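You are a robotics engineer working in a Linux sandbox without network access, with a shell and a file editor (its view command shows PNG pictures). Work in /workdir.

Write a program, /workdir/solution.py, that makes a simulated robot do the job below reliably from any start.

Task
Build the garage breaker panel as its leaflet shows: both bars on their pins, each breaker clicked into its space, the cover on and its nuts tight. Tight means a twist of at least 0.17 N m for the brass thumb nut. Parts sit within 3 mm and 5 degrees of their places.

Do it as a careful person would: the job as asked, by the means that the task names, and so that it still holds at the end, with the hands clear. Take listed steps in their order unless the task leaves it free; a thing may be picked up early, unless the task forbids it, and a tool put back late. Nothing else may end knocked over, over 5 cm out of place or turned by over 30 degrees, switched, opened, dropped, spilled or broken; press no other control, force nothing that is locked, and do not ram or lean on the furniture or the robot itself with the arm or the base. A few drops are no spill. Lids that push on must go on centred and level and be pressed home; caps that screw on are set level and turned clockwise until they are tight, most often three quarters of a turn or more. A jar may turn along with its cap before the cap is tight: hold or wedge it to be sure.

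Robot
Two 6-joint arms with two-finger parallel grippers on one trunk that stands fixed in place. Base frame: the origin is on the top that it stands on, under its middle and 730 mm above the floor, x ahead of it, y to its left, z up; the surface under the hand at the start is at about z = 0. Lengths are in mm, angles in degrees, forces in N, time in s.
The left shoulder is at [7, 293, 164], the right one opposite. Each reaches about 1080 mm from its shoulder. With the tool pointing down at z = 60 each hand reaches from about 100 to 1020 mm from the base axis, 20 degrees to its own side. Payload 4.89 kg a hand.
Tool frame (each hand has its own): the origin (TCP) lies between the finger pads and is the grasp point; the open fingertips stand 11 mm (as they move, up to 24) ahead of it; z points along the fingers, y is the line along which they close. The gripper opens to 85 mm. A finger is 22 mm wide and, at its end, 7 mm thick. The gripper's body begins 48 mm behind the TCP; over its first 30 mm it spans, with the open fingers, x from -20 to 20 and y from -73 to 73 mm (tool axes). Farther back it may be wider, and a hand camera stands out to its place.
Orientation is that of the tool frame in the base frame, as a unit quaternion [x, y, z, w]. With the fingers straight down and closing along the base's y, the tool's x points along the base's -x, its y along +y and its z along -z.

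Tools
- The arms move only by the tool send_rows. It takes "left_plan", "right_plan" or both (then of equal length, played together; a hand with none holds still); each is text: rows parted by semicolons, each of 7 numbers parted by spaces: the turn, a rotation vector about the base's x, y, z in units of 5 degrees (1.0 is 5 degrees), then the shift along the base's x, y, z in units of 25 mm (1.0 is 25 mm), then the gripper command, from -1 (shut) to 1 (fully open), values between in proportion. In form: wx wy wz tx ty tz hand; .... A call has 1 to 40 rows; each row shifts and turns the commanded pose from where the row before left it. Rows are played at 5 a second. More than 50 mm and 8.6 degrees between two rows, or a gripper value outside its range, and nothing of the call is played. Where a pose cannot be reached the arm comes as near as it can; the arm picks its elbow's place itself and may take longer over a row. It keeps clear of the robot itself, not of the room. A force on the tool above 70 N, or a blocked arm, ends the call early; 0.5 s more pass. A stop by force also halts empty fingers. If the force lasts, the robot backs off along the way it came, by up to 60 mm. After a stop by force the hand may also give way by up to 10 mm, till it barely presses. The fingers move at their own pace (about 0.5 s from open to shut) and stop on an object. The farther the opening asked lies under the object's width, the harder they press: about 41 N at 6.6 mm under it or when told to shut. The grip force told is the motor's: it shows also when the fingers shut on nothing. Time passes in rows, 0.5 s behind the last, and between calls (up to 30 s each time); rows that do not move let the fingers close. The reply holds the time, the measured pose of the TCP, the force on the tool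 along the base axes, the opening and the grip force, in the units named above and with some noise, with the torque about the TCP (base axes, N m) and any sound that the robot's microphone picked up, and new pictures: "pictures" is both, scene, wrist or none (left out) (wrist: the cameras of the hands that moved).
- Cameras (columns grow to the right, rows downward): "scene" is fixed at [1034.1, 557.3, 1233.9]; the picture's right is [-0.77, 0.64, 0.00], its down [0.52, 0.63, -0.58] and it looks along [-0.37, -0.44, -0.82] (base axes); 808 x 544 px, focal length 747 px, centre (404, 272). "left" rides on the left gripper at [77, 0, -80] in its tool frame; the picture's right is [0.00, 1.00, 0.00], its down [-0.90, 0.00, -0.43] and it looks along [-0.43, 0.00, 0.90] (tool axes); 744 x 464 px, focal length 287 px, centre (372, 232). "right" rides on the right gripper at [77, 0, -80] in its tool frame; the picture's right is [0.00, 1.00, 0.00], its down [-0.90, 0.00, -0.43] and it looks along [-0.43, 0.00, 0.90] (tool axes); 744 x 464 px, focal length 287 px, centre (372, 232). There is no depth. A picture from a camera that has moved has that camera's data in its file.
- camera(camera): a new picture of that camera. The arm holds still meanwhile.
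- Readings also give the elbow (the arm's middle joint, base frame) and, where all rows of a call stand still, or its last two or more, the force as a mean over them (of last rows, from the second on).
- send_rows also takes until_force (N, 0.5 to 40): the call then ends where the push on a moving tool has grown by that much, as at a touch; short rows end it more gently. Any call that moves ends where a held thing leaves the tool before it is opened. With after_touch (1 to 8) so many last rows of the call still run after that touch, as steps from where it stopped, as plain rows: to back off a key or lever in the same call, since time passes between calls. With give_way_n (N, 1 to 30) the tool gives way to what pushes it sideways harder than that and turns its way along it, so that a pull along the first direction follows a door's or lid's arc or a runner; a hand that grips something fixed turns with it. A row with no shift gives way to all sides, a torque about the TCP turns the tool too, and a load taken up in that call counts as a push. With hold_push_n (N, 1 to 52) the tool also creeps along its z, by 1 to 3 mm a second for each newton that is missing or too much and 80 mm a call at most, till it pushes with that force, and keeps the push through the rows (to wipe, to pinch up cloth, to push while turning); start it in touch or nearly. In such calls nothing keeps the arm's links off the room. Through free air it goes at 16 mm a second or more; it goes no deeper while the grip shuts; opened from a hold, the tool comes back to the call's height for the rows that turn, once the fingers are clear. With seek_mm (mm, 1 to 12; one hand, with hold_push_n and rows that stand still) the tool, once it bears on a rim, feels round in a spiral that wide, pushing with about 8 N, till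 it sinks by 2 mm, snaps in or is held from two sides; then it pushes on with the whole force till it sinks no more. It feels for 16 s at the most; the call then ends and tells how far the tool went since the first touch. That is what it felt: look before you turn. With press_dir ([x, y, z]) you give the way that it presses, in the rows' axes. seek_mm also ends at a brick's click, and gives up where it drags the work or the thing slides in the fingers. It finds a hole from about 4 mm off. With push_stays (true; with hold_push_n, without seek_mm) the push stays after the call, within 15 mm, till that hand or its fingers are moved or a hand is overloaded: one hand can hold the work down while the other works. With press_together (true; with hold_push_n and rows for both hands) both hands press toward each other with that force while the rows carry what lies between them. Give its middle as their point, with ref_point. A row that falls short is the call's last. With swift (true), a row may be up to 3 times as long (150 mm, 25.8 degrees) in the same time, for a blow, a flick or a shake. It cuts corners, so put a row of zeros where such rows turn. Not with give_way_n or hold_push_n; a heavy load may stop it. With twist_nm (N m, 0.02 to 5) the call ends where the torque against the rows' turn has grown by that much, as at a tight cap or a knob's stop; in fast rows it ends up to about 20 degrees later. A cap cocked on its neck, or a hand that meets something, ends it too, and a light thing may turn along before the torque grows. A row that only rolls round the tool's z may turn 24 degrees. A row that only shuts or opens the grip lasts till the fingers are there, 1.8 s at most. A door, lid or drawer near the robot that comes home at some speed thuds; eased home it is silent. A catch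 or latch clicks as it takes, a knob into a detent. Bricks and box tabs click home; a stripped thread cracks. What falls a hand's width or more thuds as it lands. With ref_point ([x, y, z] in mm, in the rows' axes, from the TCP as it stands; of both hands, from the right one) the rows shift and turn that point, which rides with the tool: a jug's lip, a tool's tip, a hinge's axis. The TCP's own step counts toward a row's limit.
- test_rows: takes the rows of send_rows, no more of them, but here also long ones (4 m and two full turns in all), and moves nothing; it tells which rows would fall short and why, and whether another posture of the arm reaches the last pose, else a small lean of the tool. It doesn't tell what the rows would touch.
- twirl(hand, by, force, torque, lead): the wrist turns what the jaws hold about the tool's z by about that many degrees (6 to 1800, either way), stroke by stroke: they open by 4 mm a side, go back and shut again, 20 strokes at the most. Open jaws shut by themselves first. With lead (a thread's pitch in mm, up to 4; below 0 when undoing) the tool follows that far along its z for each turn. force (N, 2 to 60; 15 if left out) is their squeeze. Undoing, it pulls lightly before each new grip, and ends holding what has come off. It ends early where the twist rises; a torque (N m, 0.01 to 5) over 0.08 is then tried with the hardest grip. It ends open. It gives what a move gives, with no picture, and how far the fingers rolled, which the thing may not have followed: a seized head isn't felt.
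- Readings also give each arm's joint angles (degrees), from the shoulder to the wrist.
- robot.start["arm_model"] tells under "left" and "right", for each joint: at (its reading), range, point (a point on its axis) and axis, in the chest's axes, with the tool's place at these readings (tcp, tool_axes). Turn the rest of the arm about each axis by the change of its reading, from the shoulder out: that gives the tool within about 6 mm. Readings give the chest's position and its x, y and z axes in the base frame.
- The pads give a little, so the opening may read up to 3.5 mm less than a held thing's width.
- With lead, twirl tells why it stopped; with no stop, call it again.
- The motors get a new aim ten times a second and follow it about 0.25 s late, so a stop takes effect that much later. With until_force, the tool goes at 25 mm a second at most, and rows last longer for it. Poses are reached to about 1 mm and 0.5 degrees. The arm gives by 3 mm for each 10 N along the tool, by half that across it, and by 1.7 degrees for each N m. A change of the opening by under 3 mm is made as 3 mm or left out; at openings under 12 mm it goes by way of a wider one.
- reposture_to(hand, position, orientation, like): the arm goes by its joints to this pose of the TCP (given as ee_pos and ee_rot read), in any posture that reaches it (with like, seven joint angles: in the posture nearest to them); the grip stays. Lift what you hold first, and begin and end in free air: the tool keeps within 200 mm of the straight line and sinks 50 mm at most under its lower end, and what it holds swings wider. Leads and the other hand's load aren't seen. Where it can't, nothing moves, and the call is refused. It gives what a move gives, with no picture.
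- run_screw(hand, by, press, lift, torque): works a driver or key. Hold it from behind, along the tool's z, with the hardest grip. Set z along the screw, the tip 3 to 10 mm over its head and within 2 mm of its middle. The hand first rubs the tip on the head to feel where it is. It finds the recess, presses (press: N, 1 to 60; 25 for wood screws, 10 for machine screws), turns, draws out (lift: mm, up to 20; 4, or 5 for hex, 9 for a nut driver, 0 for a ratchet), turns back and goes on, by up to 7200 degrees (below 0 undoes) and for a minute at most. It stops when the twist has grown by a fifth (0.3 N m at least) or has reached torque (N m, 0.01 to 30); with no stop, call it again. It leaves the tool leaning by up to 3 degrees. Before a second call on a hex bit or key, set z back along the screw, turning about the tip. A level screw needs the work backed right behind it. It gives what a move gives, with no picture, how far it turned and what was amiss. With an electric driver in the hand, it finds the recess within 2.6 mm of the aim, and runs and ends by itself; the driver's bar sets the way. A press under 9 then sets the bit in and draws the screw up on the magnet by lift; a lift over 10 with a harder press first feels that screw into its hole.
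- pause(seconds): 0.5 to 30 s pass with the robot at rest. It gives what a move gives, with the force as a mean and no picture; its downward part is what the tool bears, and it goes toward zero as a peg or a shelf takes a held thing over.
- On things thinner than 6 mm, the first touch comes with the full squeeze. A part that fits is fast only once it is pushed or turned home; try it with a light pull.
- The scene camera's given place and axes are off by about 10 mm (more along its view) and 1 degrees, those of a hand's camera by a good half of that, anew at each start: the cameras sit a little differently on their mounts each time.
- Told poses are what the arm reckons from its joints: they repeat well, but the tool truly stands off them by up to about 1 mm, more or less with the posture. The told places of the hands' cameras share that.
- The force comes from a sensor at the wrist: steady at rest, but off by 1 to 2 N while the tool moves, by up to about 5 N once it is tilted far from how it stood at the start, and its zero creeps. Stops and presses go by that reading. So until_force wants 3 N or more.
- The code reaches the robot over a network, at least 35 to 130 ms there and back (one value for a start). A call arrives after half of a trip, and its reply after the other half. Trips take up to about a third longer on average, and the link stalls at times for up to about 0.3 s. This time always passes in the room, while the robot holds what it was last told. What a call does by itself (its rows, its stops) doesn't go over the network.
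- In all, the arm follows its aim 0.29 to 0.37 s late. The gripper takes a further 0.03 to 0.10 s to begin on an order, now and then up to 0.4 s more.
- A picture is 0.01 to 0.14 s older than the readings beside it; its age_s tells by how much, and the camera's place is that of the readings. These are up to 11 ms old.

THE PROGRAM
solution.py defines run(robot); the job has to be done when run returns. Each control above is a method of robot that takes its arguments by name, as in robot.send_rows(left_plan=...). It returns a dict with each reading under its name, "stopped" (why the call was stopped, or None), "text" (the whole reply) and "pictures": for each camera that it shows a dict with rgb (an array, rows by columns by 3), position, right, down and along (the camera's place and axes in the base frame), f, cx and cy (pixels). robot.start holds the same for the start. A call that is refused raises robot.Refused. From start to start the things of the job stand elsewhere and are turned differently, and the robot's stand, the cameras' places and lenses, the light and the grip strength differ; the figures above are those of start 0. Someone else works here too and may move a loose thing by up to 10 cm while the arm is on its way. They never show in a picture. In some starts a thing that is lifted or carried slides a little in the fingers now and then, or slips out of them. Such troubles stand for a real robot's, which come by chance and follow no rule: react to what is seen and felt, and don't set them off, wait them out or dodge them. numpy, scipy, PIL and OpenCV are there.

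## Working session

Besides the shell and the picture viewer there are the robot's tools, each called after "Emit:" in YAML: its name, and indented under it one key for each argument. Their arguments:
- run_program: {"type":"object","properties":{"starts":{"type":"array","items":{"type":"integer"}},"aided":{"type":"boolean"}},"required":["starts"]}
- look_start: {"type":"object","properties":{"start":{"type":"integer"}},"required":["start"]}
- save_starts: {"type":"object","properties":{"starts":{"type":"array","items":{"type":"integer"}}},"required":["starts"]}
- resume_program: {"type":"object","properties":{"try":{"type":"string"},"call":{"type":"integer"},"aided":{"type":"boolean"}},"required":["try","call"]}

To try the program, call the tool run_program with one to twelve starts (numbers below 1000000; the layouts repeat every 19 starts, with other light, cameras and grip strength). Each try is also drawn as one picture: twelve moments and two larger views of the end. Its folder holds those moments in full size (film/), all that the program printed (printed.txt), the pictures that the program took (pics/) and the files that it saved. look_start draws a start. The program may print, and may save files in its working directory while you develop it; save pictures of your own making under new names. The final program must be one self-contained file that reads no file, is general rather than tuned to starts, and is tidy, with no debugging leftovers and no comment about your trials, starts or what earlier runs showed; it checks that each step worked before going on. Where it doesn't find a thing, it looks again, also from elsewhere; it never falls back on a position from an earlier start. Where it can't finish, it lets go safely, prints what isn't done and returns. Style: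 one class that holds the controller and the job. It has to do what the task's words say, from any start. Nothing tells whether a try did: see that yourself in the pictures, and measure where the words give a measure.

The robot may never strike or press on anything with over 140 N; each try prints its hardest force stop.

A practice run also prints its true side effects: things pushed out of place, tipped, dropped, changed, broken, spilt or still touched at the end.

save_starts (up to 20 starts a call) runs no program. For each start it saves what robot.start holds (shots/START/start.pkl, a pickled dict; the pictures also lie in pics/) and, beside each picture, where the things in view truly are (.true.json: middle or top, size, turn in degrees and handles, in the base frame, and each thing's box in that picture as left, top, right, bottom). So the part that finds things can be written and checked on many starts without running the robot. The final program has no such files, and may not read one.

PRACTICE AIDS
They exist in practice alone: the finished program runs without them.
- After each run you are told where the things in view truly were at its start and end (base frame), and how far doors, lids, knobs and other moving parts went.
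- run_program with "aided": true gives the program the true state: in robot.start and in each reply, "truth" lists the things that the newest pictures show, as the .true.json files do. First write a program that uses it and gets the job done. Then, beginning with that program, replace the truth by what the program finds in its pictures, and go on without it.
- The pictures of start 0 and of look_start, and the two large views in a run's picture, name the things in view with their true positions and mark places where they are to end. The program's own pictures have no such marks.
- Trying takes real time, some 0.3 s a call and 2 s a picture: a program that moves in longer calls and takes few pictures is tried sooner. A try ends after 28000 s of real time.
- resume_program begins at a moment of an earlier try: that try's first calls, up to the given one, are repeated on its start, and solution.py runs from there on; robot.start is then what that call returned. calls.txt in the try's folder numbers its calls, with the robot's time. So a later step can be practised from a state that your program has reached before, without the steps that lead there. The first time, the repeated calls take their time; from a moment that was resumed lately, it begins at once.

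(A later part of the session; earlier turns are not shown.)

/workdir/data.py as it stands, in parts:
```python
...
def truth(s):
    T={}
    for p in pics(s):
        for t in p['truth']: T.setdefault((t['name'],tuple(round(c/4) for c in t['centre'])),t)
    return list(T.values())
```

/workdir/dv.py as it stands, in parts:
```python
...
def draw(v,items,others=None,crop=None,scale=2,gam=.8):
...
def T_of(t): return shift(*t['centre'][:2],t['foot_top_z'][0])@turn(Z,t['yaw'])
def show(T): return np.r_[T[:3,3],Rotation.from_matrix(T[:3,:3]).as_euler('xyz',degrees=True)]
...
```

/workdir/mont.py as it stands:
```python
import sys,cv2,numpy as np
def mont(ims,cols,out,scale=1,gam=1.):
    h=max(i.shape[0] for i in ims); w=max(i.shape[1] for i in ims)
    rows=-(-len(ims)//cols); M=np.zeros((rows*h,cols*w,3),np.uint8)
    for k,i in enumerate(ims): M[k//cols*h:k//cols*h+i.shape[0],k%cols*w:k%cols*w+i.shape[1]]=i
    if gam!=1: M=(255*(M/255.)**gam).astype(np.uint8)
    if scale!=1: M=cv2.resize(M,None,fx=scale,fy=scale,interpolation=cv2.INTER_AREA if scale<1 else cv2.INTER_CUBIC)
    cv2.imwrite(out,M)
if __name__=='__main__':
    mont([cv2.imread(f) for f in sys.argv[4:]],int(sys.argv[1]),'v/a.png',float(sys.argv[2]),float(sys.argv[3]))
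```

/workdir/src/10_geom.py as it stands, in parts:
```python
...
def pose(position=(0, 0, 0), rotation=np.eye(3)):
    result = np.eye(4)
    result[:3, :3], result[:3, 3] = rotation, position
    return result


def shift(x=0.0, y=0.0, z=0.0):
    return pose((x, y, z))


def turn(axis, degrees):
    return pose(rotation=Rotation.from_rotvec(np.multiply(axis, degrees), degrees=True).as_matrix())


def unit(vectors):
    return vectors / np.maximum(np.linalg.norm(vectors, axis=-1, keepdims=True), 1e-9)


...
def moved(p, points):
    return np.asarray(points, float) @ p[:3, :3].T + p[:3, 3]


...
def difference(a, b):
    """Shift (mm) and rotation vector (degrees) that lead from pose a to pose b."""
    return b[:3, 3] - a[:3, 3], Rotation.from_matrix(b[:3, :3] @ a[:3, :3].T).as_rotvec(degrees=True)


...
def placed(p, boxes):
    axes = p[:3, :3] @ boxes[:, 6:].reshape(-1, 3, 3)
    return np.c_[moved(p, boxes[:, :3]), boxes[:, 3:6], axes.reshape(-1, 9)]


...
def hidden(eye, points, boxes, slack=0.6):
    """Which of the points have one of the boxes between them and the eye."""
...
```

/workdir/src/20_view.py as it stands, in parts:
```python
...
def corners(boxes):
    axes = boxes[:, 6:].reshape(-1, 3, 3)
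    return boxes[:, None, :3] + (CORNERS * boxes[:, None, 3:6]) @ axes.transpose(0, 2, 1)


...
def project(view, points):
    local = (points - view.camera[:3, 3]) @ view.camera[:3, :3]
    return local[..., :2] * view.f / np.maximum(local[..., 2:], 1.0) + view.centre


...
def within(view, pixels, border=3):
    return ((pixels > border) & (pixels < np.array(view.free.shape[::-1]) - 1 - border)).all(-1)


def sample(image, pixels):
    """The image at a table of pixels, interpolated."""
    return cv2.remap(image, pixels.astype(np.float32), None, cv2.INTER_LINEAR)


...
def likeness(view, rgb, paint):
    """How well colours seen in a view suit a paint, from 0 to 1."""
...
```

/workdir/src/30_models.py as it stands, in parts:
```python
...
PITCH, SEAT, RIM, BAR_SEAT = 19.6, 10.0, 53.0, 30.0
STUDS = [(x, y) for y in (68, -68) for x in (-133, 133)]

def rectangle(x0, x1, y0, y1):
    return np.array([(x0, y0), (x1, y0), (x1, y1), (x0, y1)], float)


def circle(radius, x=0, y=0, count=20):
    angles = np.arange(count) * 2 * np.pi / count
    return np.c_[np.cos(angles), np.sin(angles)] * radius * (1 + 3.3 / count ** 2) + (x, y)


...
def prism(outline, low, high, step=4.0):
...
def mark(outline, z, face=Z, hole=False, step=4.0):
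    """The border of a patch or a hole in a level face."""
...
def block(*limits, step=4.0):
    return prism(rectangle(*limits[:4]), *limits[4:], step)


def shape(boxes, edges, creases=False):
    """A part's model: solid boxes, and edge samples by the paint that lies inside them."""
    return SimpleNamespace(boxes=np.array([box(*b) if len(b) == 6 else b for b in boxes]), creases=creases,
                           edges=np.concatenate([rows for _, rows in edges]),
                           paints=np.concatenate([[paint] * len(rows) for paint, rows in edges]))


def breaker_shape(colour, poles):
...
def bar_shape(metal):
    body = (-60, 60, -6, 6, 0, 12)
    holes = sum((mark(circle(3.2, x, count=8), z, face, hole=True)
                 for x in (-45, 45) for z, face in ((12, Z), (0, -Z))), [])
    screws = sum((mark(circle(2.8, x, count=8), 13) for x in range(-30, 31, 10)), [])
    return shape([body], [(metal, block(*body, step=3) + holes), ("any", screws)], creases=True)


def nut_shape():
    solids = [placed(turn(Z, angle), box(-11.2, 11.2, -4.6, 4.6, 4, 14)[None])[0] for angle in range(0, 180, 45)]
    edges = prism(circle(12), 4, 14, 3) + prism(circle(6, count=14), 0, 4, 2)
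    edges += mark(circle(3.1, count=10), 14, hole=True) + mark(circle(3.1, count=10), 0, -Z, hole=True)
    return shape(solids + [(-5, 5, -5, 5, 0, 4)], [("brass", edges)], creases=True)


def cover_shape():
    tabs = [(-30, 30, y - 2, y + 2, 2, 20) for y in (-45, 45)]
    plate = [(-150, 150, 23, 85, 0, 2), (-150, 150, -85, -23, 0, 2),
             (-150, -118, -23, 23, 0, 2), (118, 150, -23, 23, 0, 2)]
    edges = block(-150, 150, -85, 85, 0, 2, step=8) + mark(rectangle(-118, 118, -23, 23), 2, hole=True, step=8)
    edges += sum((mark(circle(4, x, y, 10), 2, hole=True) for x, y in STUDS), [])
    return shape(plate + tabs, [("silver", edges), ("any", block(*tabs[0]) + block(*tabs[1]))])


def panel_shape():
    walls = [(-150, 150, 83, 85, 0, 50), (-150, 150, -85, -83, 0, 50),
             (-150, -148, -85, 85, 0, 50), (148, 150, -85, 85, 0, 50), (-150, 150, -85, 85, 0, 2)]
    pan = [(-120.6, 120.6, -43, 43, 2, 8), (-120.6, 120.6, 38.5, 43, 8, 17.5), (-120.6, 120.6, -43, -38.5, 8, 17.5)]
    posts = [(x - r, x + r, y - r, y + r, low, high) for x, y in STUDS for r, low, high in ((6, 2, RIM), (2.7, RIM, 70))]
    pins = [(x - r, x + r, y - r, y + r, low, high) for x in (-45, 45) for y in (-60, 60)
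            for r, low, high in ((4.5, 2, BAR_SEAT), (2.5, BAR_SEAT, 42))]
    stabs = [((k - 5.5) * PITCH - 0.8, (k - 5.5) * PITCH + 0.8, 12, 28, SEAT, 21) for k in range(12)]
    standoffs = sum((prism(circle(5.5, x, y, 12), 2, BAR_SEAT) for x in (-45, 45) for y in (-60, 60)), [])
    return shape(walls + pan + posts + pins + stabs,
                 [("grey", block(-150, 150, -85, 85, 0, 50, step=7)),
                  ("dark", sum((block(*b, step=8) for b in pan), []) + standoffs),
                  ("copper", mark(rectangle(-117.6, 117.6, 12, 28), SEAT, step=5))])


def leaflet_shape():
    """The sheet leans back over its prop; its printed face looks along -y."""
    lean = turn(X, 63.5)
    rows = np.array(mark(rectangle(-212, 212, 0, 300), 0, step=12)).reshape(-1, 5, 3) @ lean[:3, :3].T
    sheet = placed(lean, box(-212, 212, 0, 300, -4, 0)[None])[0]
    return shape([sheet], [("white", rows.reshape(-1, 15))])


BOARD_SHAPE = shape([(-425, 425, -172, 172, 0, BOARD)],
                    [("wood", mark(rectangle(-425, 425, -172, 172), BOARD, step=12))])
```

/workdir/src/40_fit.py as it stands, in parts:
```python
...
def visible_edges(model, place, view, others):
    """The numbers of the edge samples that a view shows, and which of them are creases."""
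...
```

View /workdir/v/a.png

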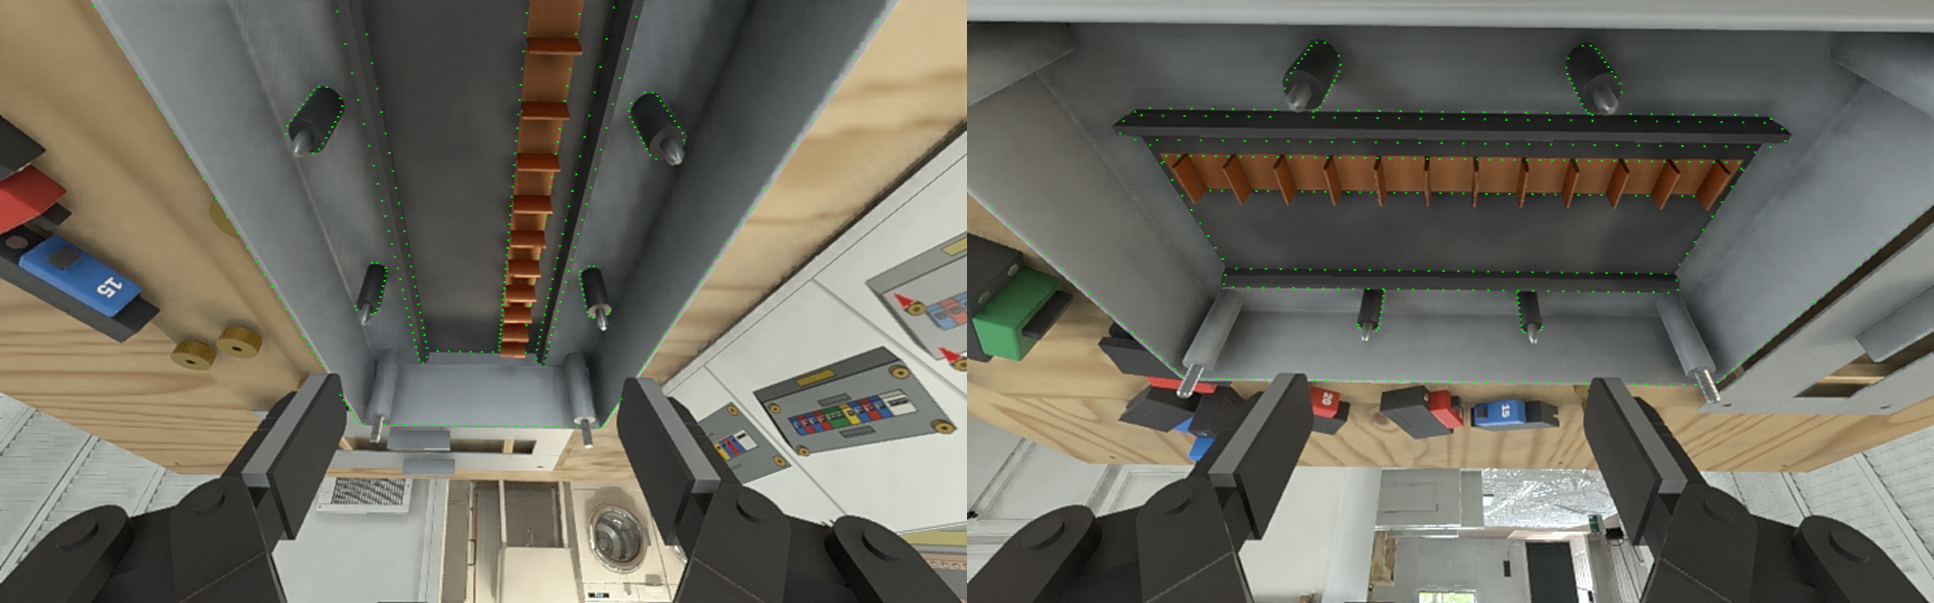

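```bash
cd /workdir && python - <<'E'
s=open('src/30_models.py').read()
a=s.index('def panel_shape'); b=s.index('def leaflet_shape')
s=s[:a]+'''def panel_shape():
    walls = [(-150, 150, 83, 85, 0, 51.5), (-150, 150, -85, -83, 0, 51.5),
             (-150, -148, -85, 85, 0, 51.5), (148, 150, -85, 85, 0, 51.5), (-150, 150, -85, 85, 0, 2)]
    pan = [(-120.6, 120.6, -43, 43, 2, 9), (-120.6, 120.6, 38.5, 43, 9, 18), (-120.6, 120.6, -43, -38.5, 9, 18)]
    posts = [(x - r, x + r, y - r, y + r, low, high)
             for x, y in STUDS for r, low, high in ((6, 2, RIM), (2.7, RIM, 70))]
    pins = [(x - r, x + r, y - r, y + r, low, high)
            for x, y in PINS for r, low, high in ((4.5, 2, BAR_SEAT), (2.5, BAR_SEAT, 42))]
    stabs = [(x - 0.8, x + 0.8, 12, 28, 9, 21) for x in (np.arange(12) - 5.5) * PITCH]
    dark = [row for row in block(-120.6, 120.6, -43, 43, 2, 18, step=7) if abs(row[1]) > 38.5]
    dark += [row for row in block(-120.6, 120.6, -38, 38, 2, 9) if abs(row[4]) > 0.5 and row[2] > 5]
    dark += sum((prism(circle(5.5, x, y, 12), 2, BAR_SEAT, 6) for x, y in PINS), [])
    return shape(walls + pan + posts + pins + stabs,
                 [("grey", block(-150, 150, -85, 85, 0, 51.5, step=6)), ("dark", dark),
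                  ("copper", mark(rectangle(-117.6, 117.6, 12, 28), 9.5, step=6))])


'''+s[b:]
s=s.replace("STUDS = [","PINS = [(x, y) for y in (60, -60) for x in (-45, 45)]\nSTUDS = [")
s=s.replace('''[(metal, block(*body, step=3) + holes), ("any", screws)], creases=True)''','''[(metal, block(*body, step=3) + holes), ("any", screws)], creases=True)''')
s=s.replace("y + 2, 2, 20)","y + 2, 1.3, 20)").replace(", 0, 2), (-150, 150, -85, -23, 0, 2)",", 0, 1.3), (-150, 150, -85, -23, 0, 1.3)").replace("(-150, -118, -23, 23, 0, 2), (118, 150, -23, 23, 0, 2)","(-150, -118, -23, 23, 0, 1.3), (118, 150, -23, 23, 0, 1.3)").replace("85, 0, 2, step=8) + mark(rectangle(-118, 118, -23, 23), 2,","85, 0, 1.3, step=8) + mark(rectangle(-118, 118, -23, 23), 1.3,").replace("circle(4, x, y, 10), 2,","circle(4, x, y, 10), 1.3,")
a=s.index('BOARD_SHAPE')
s=s[:a]+'''def board_shape():
    return shape([(-425, 425, -172, 172, 0, BOARD)], [("wood", mark(rectangle(-425, 425, -172, 172), BOARD, step=12))])


POLES = {"white": 2, "green": 2, "blue": 1, "red": 1, "yellow": 1}
BARS = {"silver": 60, "copper": -60}
SHAPES = {**{colour: breaker_shape(colour, poles) for colour, poles in POLES.items()},
          **{metal: bar_shape(metal) for metal in BARS}, "nut": nut_shape(), "cover": cover_shape(),
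          "panel": panel_shape(), "leaflet": leaflet_shape(), "board": board_shape()}
'''
open('src/30_models.py','w').write(s)
E
cat > src/45_find.py <<'E'


# ---------------------------------------------------------------- finding things

BENCH_LOW, BENCH_HIGH = np.array([40.0, -620.0]), np.array([1000.0, 620.0])


def paint_share(views, points, *paints):
    """For each paint, the share of the views in which it shows at these points."""
    flat = points.reshape(-1, 3).astype(np.float32)
    total, count = np.zeros((len(paints), len(flat)), np.float32), np.zeros(len(flat), np.float32)
    for view in views:
        pixels = project(view, flat)
        seen = np.nonzero(within(view, pixels, 0))[0]
        column, row = np.round(pixels[seen]).astype(int).T
        free = view.free[row, column] > 0
        seen, column, row = seen[free], column[free], row[free]
        count[seen] += 1
        for k, paint in enumerate(paints):
            total[k, seen] += likeness(view, view.smooth, paint)[row, column]
    return (total / np.maximum(count + 0.3, min(2, len(views)))).reshape(len(paints), *points.shape[:-1])


def bench_grid(cell, heights):
    axes = [np.arange(low, high, cell) for low, high in zip(BENCH_LOW, BENCH_HIGH)] + [heights]
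    return np.stack(np.meshgrid(*axes, indexing="ij"), -1)


def best_spots(views, paint, height, pattern, count, cell=3.0, step=3):
    """Level poses at which a pattern of rectangles (length, width, offset, weight) suits a paint best."""
    grid = bench_grid(cell, [height])[:, :, 0]
    share = paint_share(views, grid, paint)[0]
    size, found = int(np.hypot(*share.shape)), []
    for yaw in range(0, 360 if any(p[2] for p in pattern) else 180, step):
        rotation = turn(Z, yaw)[:2, :2]
        to_grid = np.c_[rotation, np.array(share.shape) / 2 - rotation @ (size / 2, size / 2)]
        turned = cv2.warpAffine(share.T, to_grid, (size, size), flags=cv2.INTER_LINEAR | cv2.WARP_INVERSE_MAP)
        score = sum(weight * np.roll(cv2.blur(turned, (int(length / cell) | 1, int(width / cell) | 1)),
                                     -round(offset / cell), 0) for length, width, offset, weight in pattern)
        for _ in range(count):
            _, value, _, spot = cv2.minMaxLoc(score)
            found.append((value, BENCH_LOW + cell * (to_grid @ (*spot, 1)), yaw))
            cv2.circle(score, spot, round(pattern[0][0] / 3 / cell), -9, -1)
    spots = []
    for _, middle, yaw in sorted(found, key=lambda f: -f[0]):
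        if len(spots) < count and all(np.linalg.norm(middle - s[:2, 3]) > pattern[0][0] / 3 for s in spots):
            spots.append(shift(*middle, height) @ turn(Z, yaw))
    return spots


def best_fit(kind, guesses, views, others=NO_BOXES, **options):
    return max((fit(SHAPES[kind], guess, views, others, **options) for guess in guesses), key=lambda f: f[1])


def find_leaflet(views):
    spots = best_spots(views, "white", 4, [(424, 30, 15, 1.6), (540, 30, 15, -0.9), (424, 30, -15, -1)], 3, 5.0)
    return best_fit("leaflet", spots, views, reaches=(14, 12, 8, 5, 3, 2), sigma=(30, 30, 0.2, 0.03, 0.03, 5))


def find_panel(views):
    spots = best_spots(views, "thing", 45, [(300, 170, 0, 1.6), (350, 220, 0, -1.3)], 4, 4.0)
    guesses = [shift(z=BOARD - 45) @ spot @ turn(Z, yaw) for spot in spots for yaw in (0, 180)]
    return best_fit("panel", guesses, views, reaches=(12, 10, 6, 4, 3, 2), sigma=(20, 20, 0.1, 0.02, 0.02, 5))


def find_cover(views, others):
    pattern = [(300, 170, 0, 2.2), (340, 210, 0, -1.6), (236, 46, 0, -0.5)]
    guesses = [spot for height in (8, 25, 66) for spot in best_spots(views, "silver", height, pattern, 3, 4.0)]
    return best_fit("cover", guesses, views, others, reaches=(14, 12, 9, 6, 4, 3, 2, 2))


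def find_bar(kind, views, others):
    pattern = [(120, 12, 0, 1.5), (140, 36, 0, -1.5)]
    guesses = [spot @ turn(X, roll) @ shift(z=-6) for height in (9, 27)
               for spot in best_spots(views, kind, height, pattern, 3) for roll in (0, 90, 180, 270)]
    return best_fit(kind, guesses, views, others)


def peaks(volume, grid, size, least, count):
    """The places of the highest local maxima of a volume."""
    volume = ndimage.gaussian_filter(volume, 0.8)
    top = (volume == ndimage.maximum_filter(volume, size)) & (volume > least)
    return grid[top][np.argsort(-volume[top])][:count]


def lattice(*limits, counts):
    axes = [np.linspace(low, high, n) for low, high, n in zip(limits[::2], limits[1::2], counts)]
    return np.stack(np.meshgrid(*axes), -1).reshape(-1, 3)


LYING = [turn(Y, 90 + pitch) @ turn(Z, roll) for pitch, roll in ((0, 0), (-15, 0), (15, 0), (0, -12), (0, 12))]
BREAKER_TURNS = np.array([turn(Z, yaw) @ rest for rest in LYING + [np.eye(4), turn(X, 90)]
                          for yaw in range(0, 360, 10)])[:, :3, :3]


def breaker_guesses(colour, seed, views):
    """Poses of a breaker whose cap lies at the seed, ranked by how its colours suit the pictures."""
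    half = POLES[colour] * PITCH / 2
    cap = lattice(4 - half, half - 4, -18, 18, -4, 5, counts=(3, 5, 2))
    body = lattice(3 - half, half - 3, -33, 33, -46, -13, counts=(2, 5, 4))
    round_cap = np.concatenate([lattice(0, 0, -28, 28, -3, 6, counts=(1, 2, 3)),
                                lattice(0, 0, 0, 18, 14, 14, counts=(1, 3, 1))])
    round_body = np.concatenate([lattice(0, 0, -45, 45, -46, -13, counts=(1, 2, 4)),
                                 lattice(0, 0, -33, 33, -58, -58, counts=(1, 5, 1))])
    coloured, dark = paint_share(views, seed + np.moveaxis(np.mgrid[-90:91:3, -90:91:3, -90:91:3], 0, -1),
                                 colour, "dark")
    offsets = lattice(-12, 12, -12, 12, -6, 6, counts=(7, 7, 3))

    def mean(volume, points):
        cells = ((points @ BREAKER_TURNS.transpose(0, 2, 1))[:, None] + offsets[:, None]) / 3 + 30.5
        return volume[tuple(np.moveaxis(np.clip(cells, 0, 60).astype(int), -1, 0))].mean(-1)

    score = mean(coloured, cap) - mean(coloured, round_cap) + mean(dark + 0.3 * coloured, body)
    score -= 0.5 * mean(dark, round_body)
    guesses = []
    for k in np.argsort(-score.max(1)):
        guess = pose(seed + offsets[score[k].argmax()], BREAKER_TURNS[k]) @ shift(z=-50)
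        low = corners(placed(guess, SHAPES[colour].boxes))[..., 2].min()
        if -12 < low < 45 and all(guess[:3, 2] @ g[:3, 2] < 0.93 or abs(guess[:3, 1] @ g[:3, 1]) < 0.93
                                  for g in guesses):
            guesses.append(guess)
        if len(guesses) == 5:
            break
    return guesses


def colour_match(kind, place, views, others):
    """The share of a part's visible surface that has the colour it should."""
    model, shares = SHAPES[kind], []
    inner = model.edges[:, :3] - 3 * unit(model.edges[:, 12:15])
    for paint in set(model.paints) - {"any"}:
        values = [0.0]
        for view in views:
            shown = visible_edges(model, place, view, others)[0]
            shown = shown[model.paints[shown] == paint]
            if len(shown):
                pixels = project(view, moved(place, inner[shown]))
                values += list(likeness(view, sample(view.smooth, pixels[None])[0], paint))
        shares.append(np.mean(values))
    return min(shares)


def right_way_round(colour, place, views, others=NO_BOXES):
    """Of the two poses that a breaker's outline allows, the one whose toggle suits the pictures."""
    toggle = SHAPES[colour].boxes[2]
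    points = toggle[:3] + lattice(-0.5, 0.5, -0.5, 0.5, -0.2, 0.7, counts=(3, 3, 3)) * toggle[3:6]
    both = [place, place @ turn(Z, 180)]
    blockers = np.concatenate([placed(place, SHAPES[colour].boxes[:2]), others])
    lead = 0.0
    for view in views:
        spots = np.array([moved(option, points) for option in both])
        pixels = project(view, spots)
        unseen = hidden(view.camera[:3, 3], spots.reshape(-1, 3), np.concatenate([blockers, view.robot]))
        seen = (within(view, pixels) & ~unseen.reshape(2, -1)).all(0)
        dark = likeness(view, sample(view.smooth, pixels), "dark")
        lead += (dark[0] - dark[1]) @ seen / len(points)
    return both[int(lead < 0)], abs(lead)


def find_breakers(colour, seeds, views, others):
    found = []
    for seed in seeds:
        near = [view for view in views if within(view, project(view, seed), 0)]
        fits = [fit(SHAPES[colour], guess, near, others, reaches=(6, 5, 4, 3))
                for guess in breaker_guesses(colour, seed, near)]
        if fits:
            place = right_way_round(colour, max(fits, key=lambda f: f[1])[0], near, others)[0]
            place, quality = fit(SHAPES[colour], place, near, others, reaches=(4, 3, 2, 2))
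            found.append((place, quality * colour_match(colour, place, near, others)))
    return found


NUT_TURNS = [np.eye(4), turn(X, 180)] + [turn(Z, yaw) @ turn(X, tilt) for tilt in (35, 90) for yaw in range(0, 360, 45)]


def find_nut(seed, views, others):
    near = [view for view in views if within(view, project(view, seed), 0)]
    place, quality = best_fit("nut", [pose(seed) @ rest @ shift(z=-9) for rest in NUT_TURNS], near, others,
                              reaches=(5, 4, 3, 2, 2))
    return place, quality * colour_match("nut", place, near, others)
E
cat > /tmp/t.py <<'E'
from dv import *
for s in range(19):
    V=[v for k,v in enumerate(views(s))]; t0=time.time(); tr={t['name']:t for t in data.truth(s)}
    def err(n,f): 
        T0=T_of(tr[n]); d=np.r_[difference(T0,f[0])]; d[5]=(d[5]+90)%180-90 if 'garage' not in n else d[5]
        if abs(f[0][2,2])>.9: d[5]=(show(f[0])[5]-tr[n]['yaw']+(180 if 'garage' in n else 90))%(360 if 'garage' in n else 180)-(180 if 'garage' in n else 90)
        return np.r_[d[[0,1,2,5]],f[0][2,2],f[1]]
    L=find_leaflet(V); P=find_panel(V); O=placed(P[0],SHAPES['panel'].boxes[:4]); C=find_cover(V,O)
    B=[find_bar(k,V,O) for k in BARS]
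    print(s,round(time.time()-t0),np.r_[show(L[0])[[0,1,5]],L[1]],err('garage breaker panel',P),err('panel cover',C),err('neutral bar',B[0]),err('ground bar',B[1]))
    pickle.dump(dict(leaflet=L[0],panel=P[0],cover=C[0],silver=B[0][0],copper=B[1][0]),open(f'v/big{s}.pkl','wb'))
E
time python - < /tmp/t.py
```

```text
0 10 [295.06  52.52  78.72   0.56] [-0.65 -0.39  0.07 -0.05  1.    0.49] [-0.37 -0.08 -0.78 -0.05  1.    0.65] [-0.71  0.56 13.8   0.05 -0.95  0.4 ] [  9.7  294.05   3.17  -1.03  -0.2    0.4 ]
1 10 [350.22 -81.15  98.82   0.64] [-0.44 -1.34 -0.13  0.45  1.    0.51] [-0.18 -1.19 -0.49  0.45  1.    0.65] [-0.6  -0.45 11.77  0.36 -0.98  0.46] [  0.32 360.33   3.52   0.28  -0.38   0.45]
2 10 [322.77  31.09  95.15   0.63] [-0.03  0.19  0.06  0.45  1.    0.47] [-0.37  0.37 -0.35  0.44  1.    0.62] [-0.63  0.91 13.08  0.24 -0.98  0.39] [-12.36 360.42   4.24   0.74  -0.42   0.43]
3 10 [311.18 111.58  79.74   0.72] [ 0.67 -0.29  0.32  0.29  1.    0.54] [0.44 0.18 0.12 0.28 1.   0.68] [-130.85  245.03  -10.77   -5.19   -0.63    0.42] [  5.41 360.22   2.39  -0.14  -0.16   0.43]
4 10 [306.46 -36.63  89.16   0.49] [ 0.4  -0.01  0.   -0.21  1.    0.52] [-0.19 -0.36 -0.18 -0.22  1.    0.67] [-0.15 -0.4  12.39 -0.21 -1.    0.4 ] [  7.62 360.85   1.53  -0.03  -0.19   0.42]
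5 10 [384.44 -41.84  78.99   0.58] [ 0.65 -0.49  0.2  -0.25  1.    0.52] [-0.33 -1.04  0.23 -0.24  1.    0.67] [ 0.69  0.09 12.25 -0.26 -1.    0.42] [  5.96 359.61   5.55   0.1   -0.5    0.46]
6 9 [597.14 -77.99 -90.32   0.57] [ 0.41  0.53 -0.14  0.43  1.    0.54] [ 0.07  0.43 -0.42  0.43  1.    0.7 ] [-0.14  0.2  12.18  0.41 -1.    0.42] [ -20.24 -360.2     1.88   65.35   -0.18    0.42]
7 9 [768.03 542.58  -0.02   0.27] [-0.03 -0.18  0.12  0.01  1.    0.5 ] [ 0.09 -0.48 -0.04  0.01  1.    0.63] [ 0.01  0.94 13.27  0.01 -0.95  0.37] [  0.18 360.54   1.54  -0.09  -0.21   0.44]
8 9 [303.94  28.67  89.36   0.63] [ 0.57  0.21  0.21 -0.51  1.    0.52] [ 0.59 -0.49  0.17 -0.49  1.    0.65] [-86.35 449.48 -11.92   0.76  -0.61   0.41] [ 10.   360.2    2.25  -0.28  -0.21   0.44]
9 10 [388.77 -55.87  81.52   0.55] [ 0.4  -0.01 -0.11  0.14  1.    0.43] [ 0.36 -0.29 -0.42  0.08  1.    0.63] [-146.06   95.96  -13.27   -5.51   -0.48    0.39] [ 13.52 291.98   5.27  -2.91  -0.5    0.43]
10 9 [383.19  79.98  96.88   0.54] [-0.08 -0.02  0.06  0.26  1.    0.46] [ 0.14  0.12 -0.1  -0.03  1.    0.59] [-0.23  0.39 12.27 -0.42 -0.99  0.37] [ 34.15 245.58   5.77  -3.6   -0.52   0.44]
11 9 [307.88  34.87  92.63   0.69] [-0.09 -0.96  0.19  0.13  1.    0.57] [ 0.65 -0.86 -0.02  0.14  1.    0.69] [ 0.09 -1.24 13.91  0.16 -0.94  0.43] [ 11.58 358.3    2.82   0.02  -0.21   0.44]
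12 9 [299.89  15.76  85.83   0.7 ] [ 0.55  0.21  0.18 -0.04  1.    0.54] [ 0.72  0.43  0.07 -0.06  1.    0.69] [ 0.5   0.3  13.17  0.05 -0.95  0.44] [ 10.88 360.17   2.74   0.01  -0.19   0.44]
13 10 [324.9    6.6   91.22   0.64] [ 0.5  -0.46  0.1   0.02  1.    0.47] [ 0.08 -0.65  0.09  0.06  1.    0.59] [-84.83 152.52 -11.55   0.33  -0.57   0.41] [  0.26 360.1    2.07  -0.18  -0.2    0.43]
14 9 [288.86 -23.35  98.75   0.68] [ 0.92 -0.23  0.22  0.39  1.    0.54] [1.13 0.53 0.04 0.38 1.   0.7 ] [ 0.52  0.82 13.3   0.29 -0.95  0.4 ] [  4.49 359.8    2.43   0.73  -0.23   0.46]
15 9 [322.07  16.66  93.14   0.65] [ 0.51 -0.61 -0.09 -0.22  1.    0.51] [ 0.08 -1.16 -0.32 -0.2   1.    0.67] [-93.31 436.49 -12.44   1.68  -0.57   0.41] [ -5.23 358.37   2.23   0.18  -0.24   0.43]
16 9 [307.41 104.74  86.28   0.36] [ 0.35  0.33  0.23 -0.22  1.    0.52] [ 0.9   1.13 -0.37 -0.19  1.    0.63] [ 0.18  0.97 13.12 -0.22 -1.    0.51] [  5.06 297.32   3.74  -0.84  -0.28   0.4 ]
17 9 [363.06  46.34  84.43   0.59] [-0.03 -0.5   0.03 -0.09  1.    0.51] [-0.41 -0.44 -0.33 -0.09  1.    0.69] [-110.05  195.84  -12.68   -3.48   -0.49    0.42] [ 10.52 360.5    3.61   0.24  -0.33   0.45]
18 9 [301.56  27.85  86.39   0.64] [ 0.12  0.45  0.19 -0.1   1.    0.45] [ 0.25  0.02  0.12 -0.05  1.    0.59] [-113.74  128.13  -11.2    -0.57   -0.61    0.4 ] [ 20.2  359.97   2.28  -0.32  -0.2    0.42]
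real	3m4.235s
user	3m30.840s
sys	0m2.719s
```

```bash
cd /workdir && cat > /tmp/t.py <<'E'
from dv import *
ims=[]
for s,ks in ((3,(8,9,10)),(8,(8,10,11)),(9,(9,12,13)),(13,(8,9,10))):
    V=views(s); tr={t['name']:t for t in data.truth(s)}; A,B=T_of(tr['neutral bar']),T_of(tr['ground bar'])
    for k in ks: ims.append(draw(V[k],[],crop=((A[:3,3]+B[:3,3])/2,160),scale=2.8))
mont(ims,6,'v/a.png')
E
python - < /tmp/t.py
```

```text
(no output)
```

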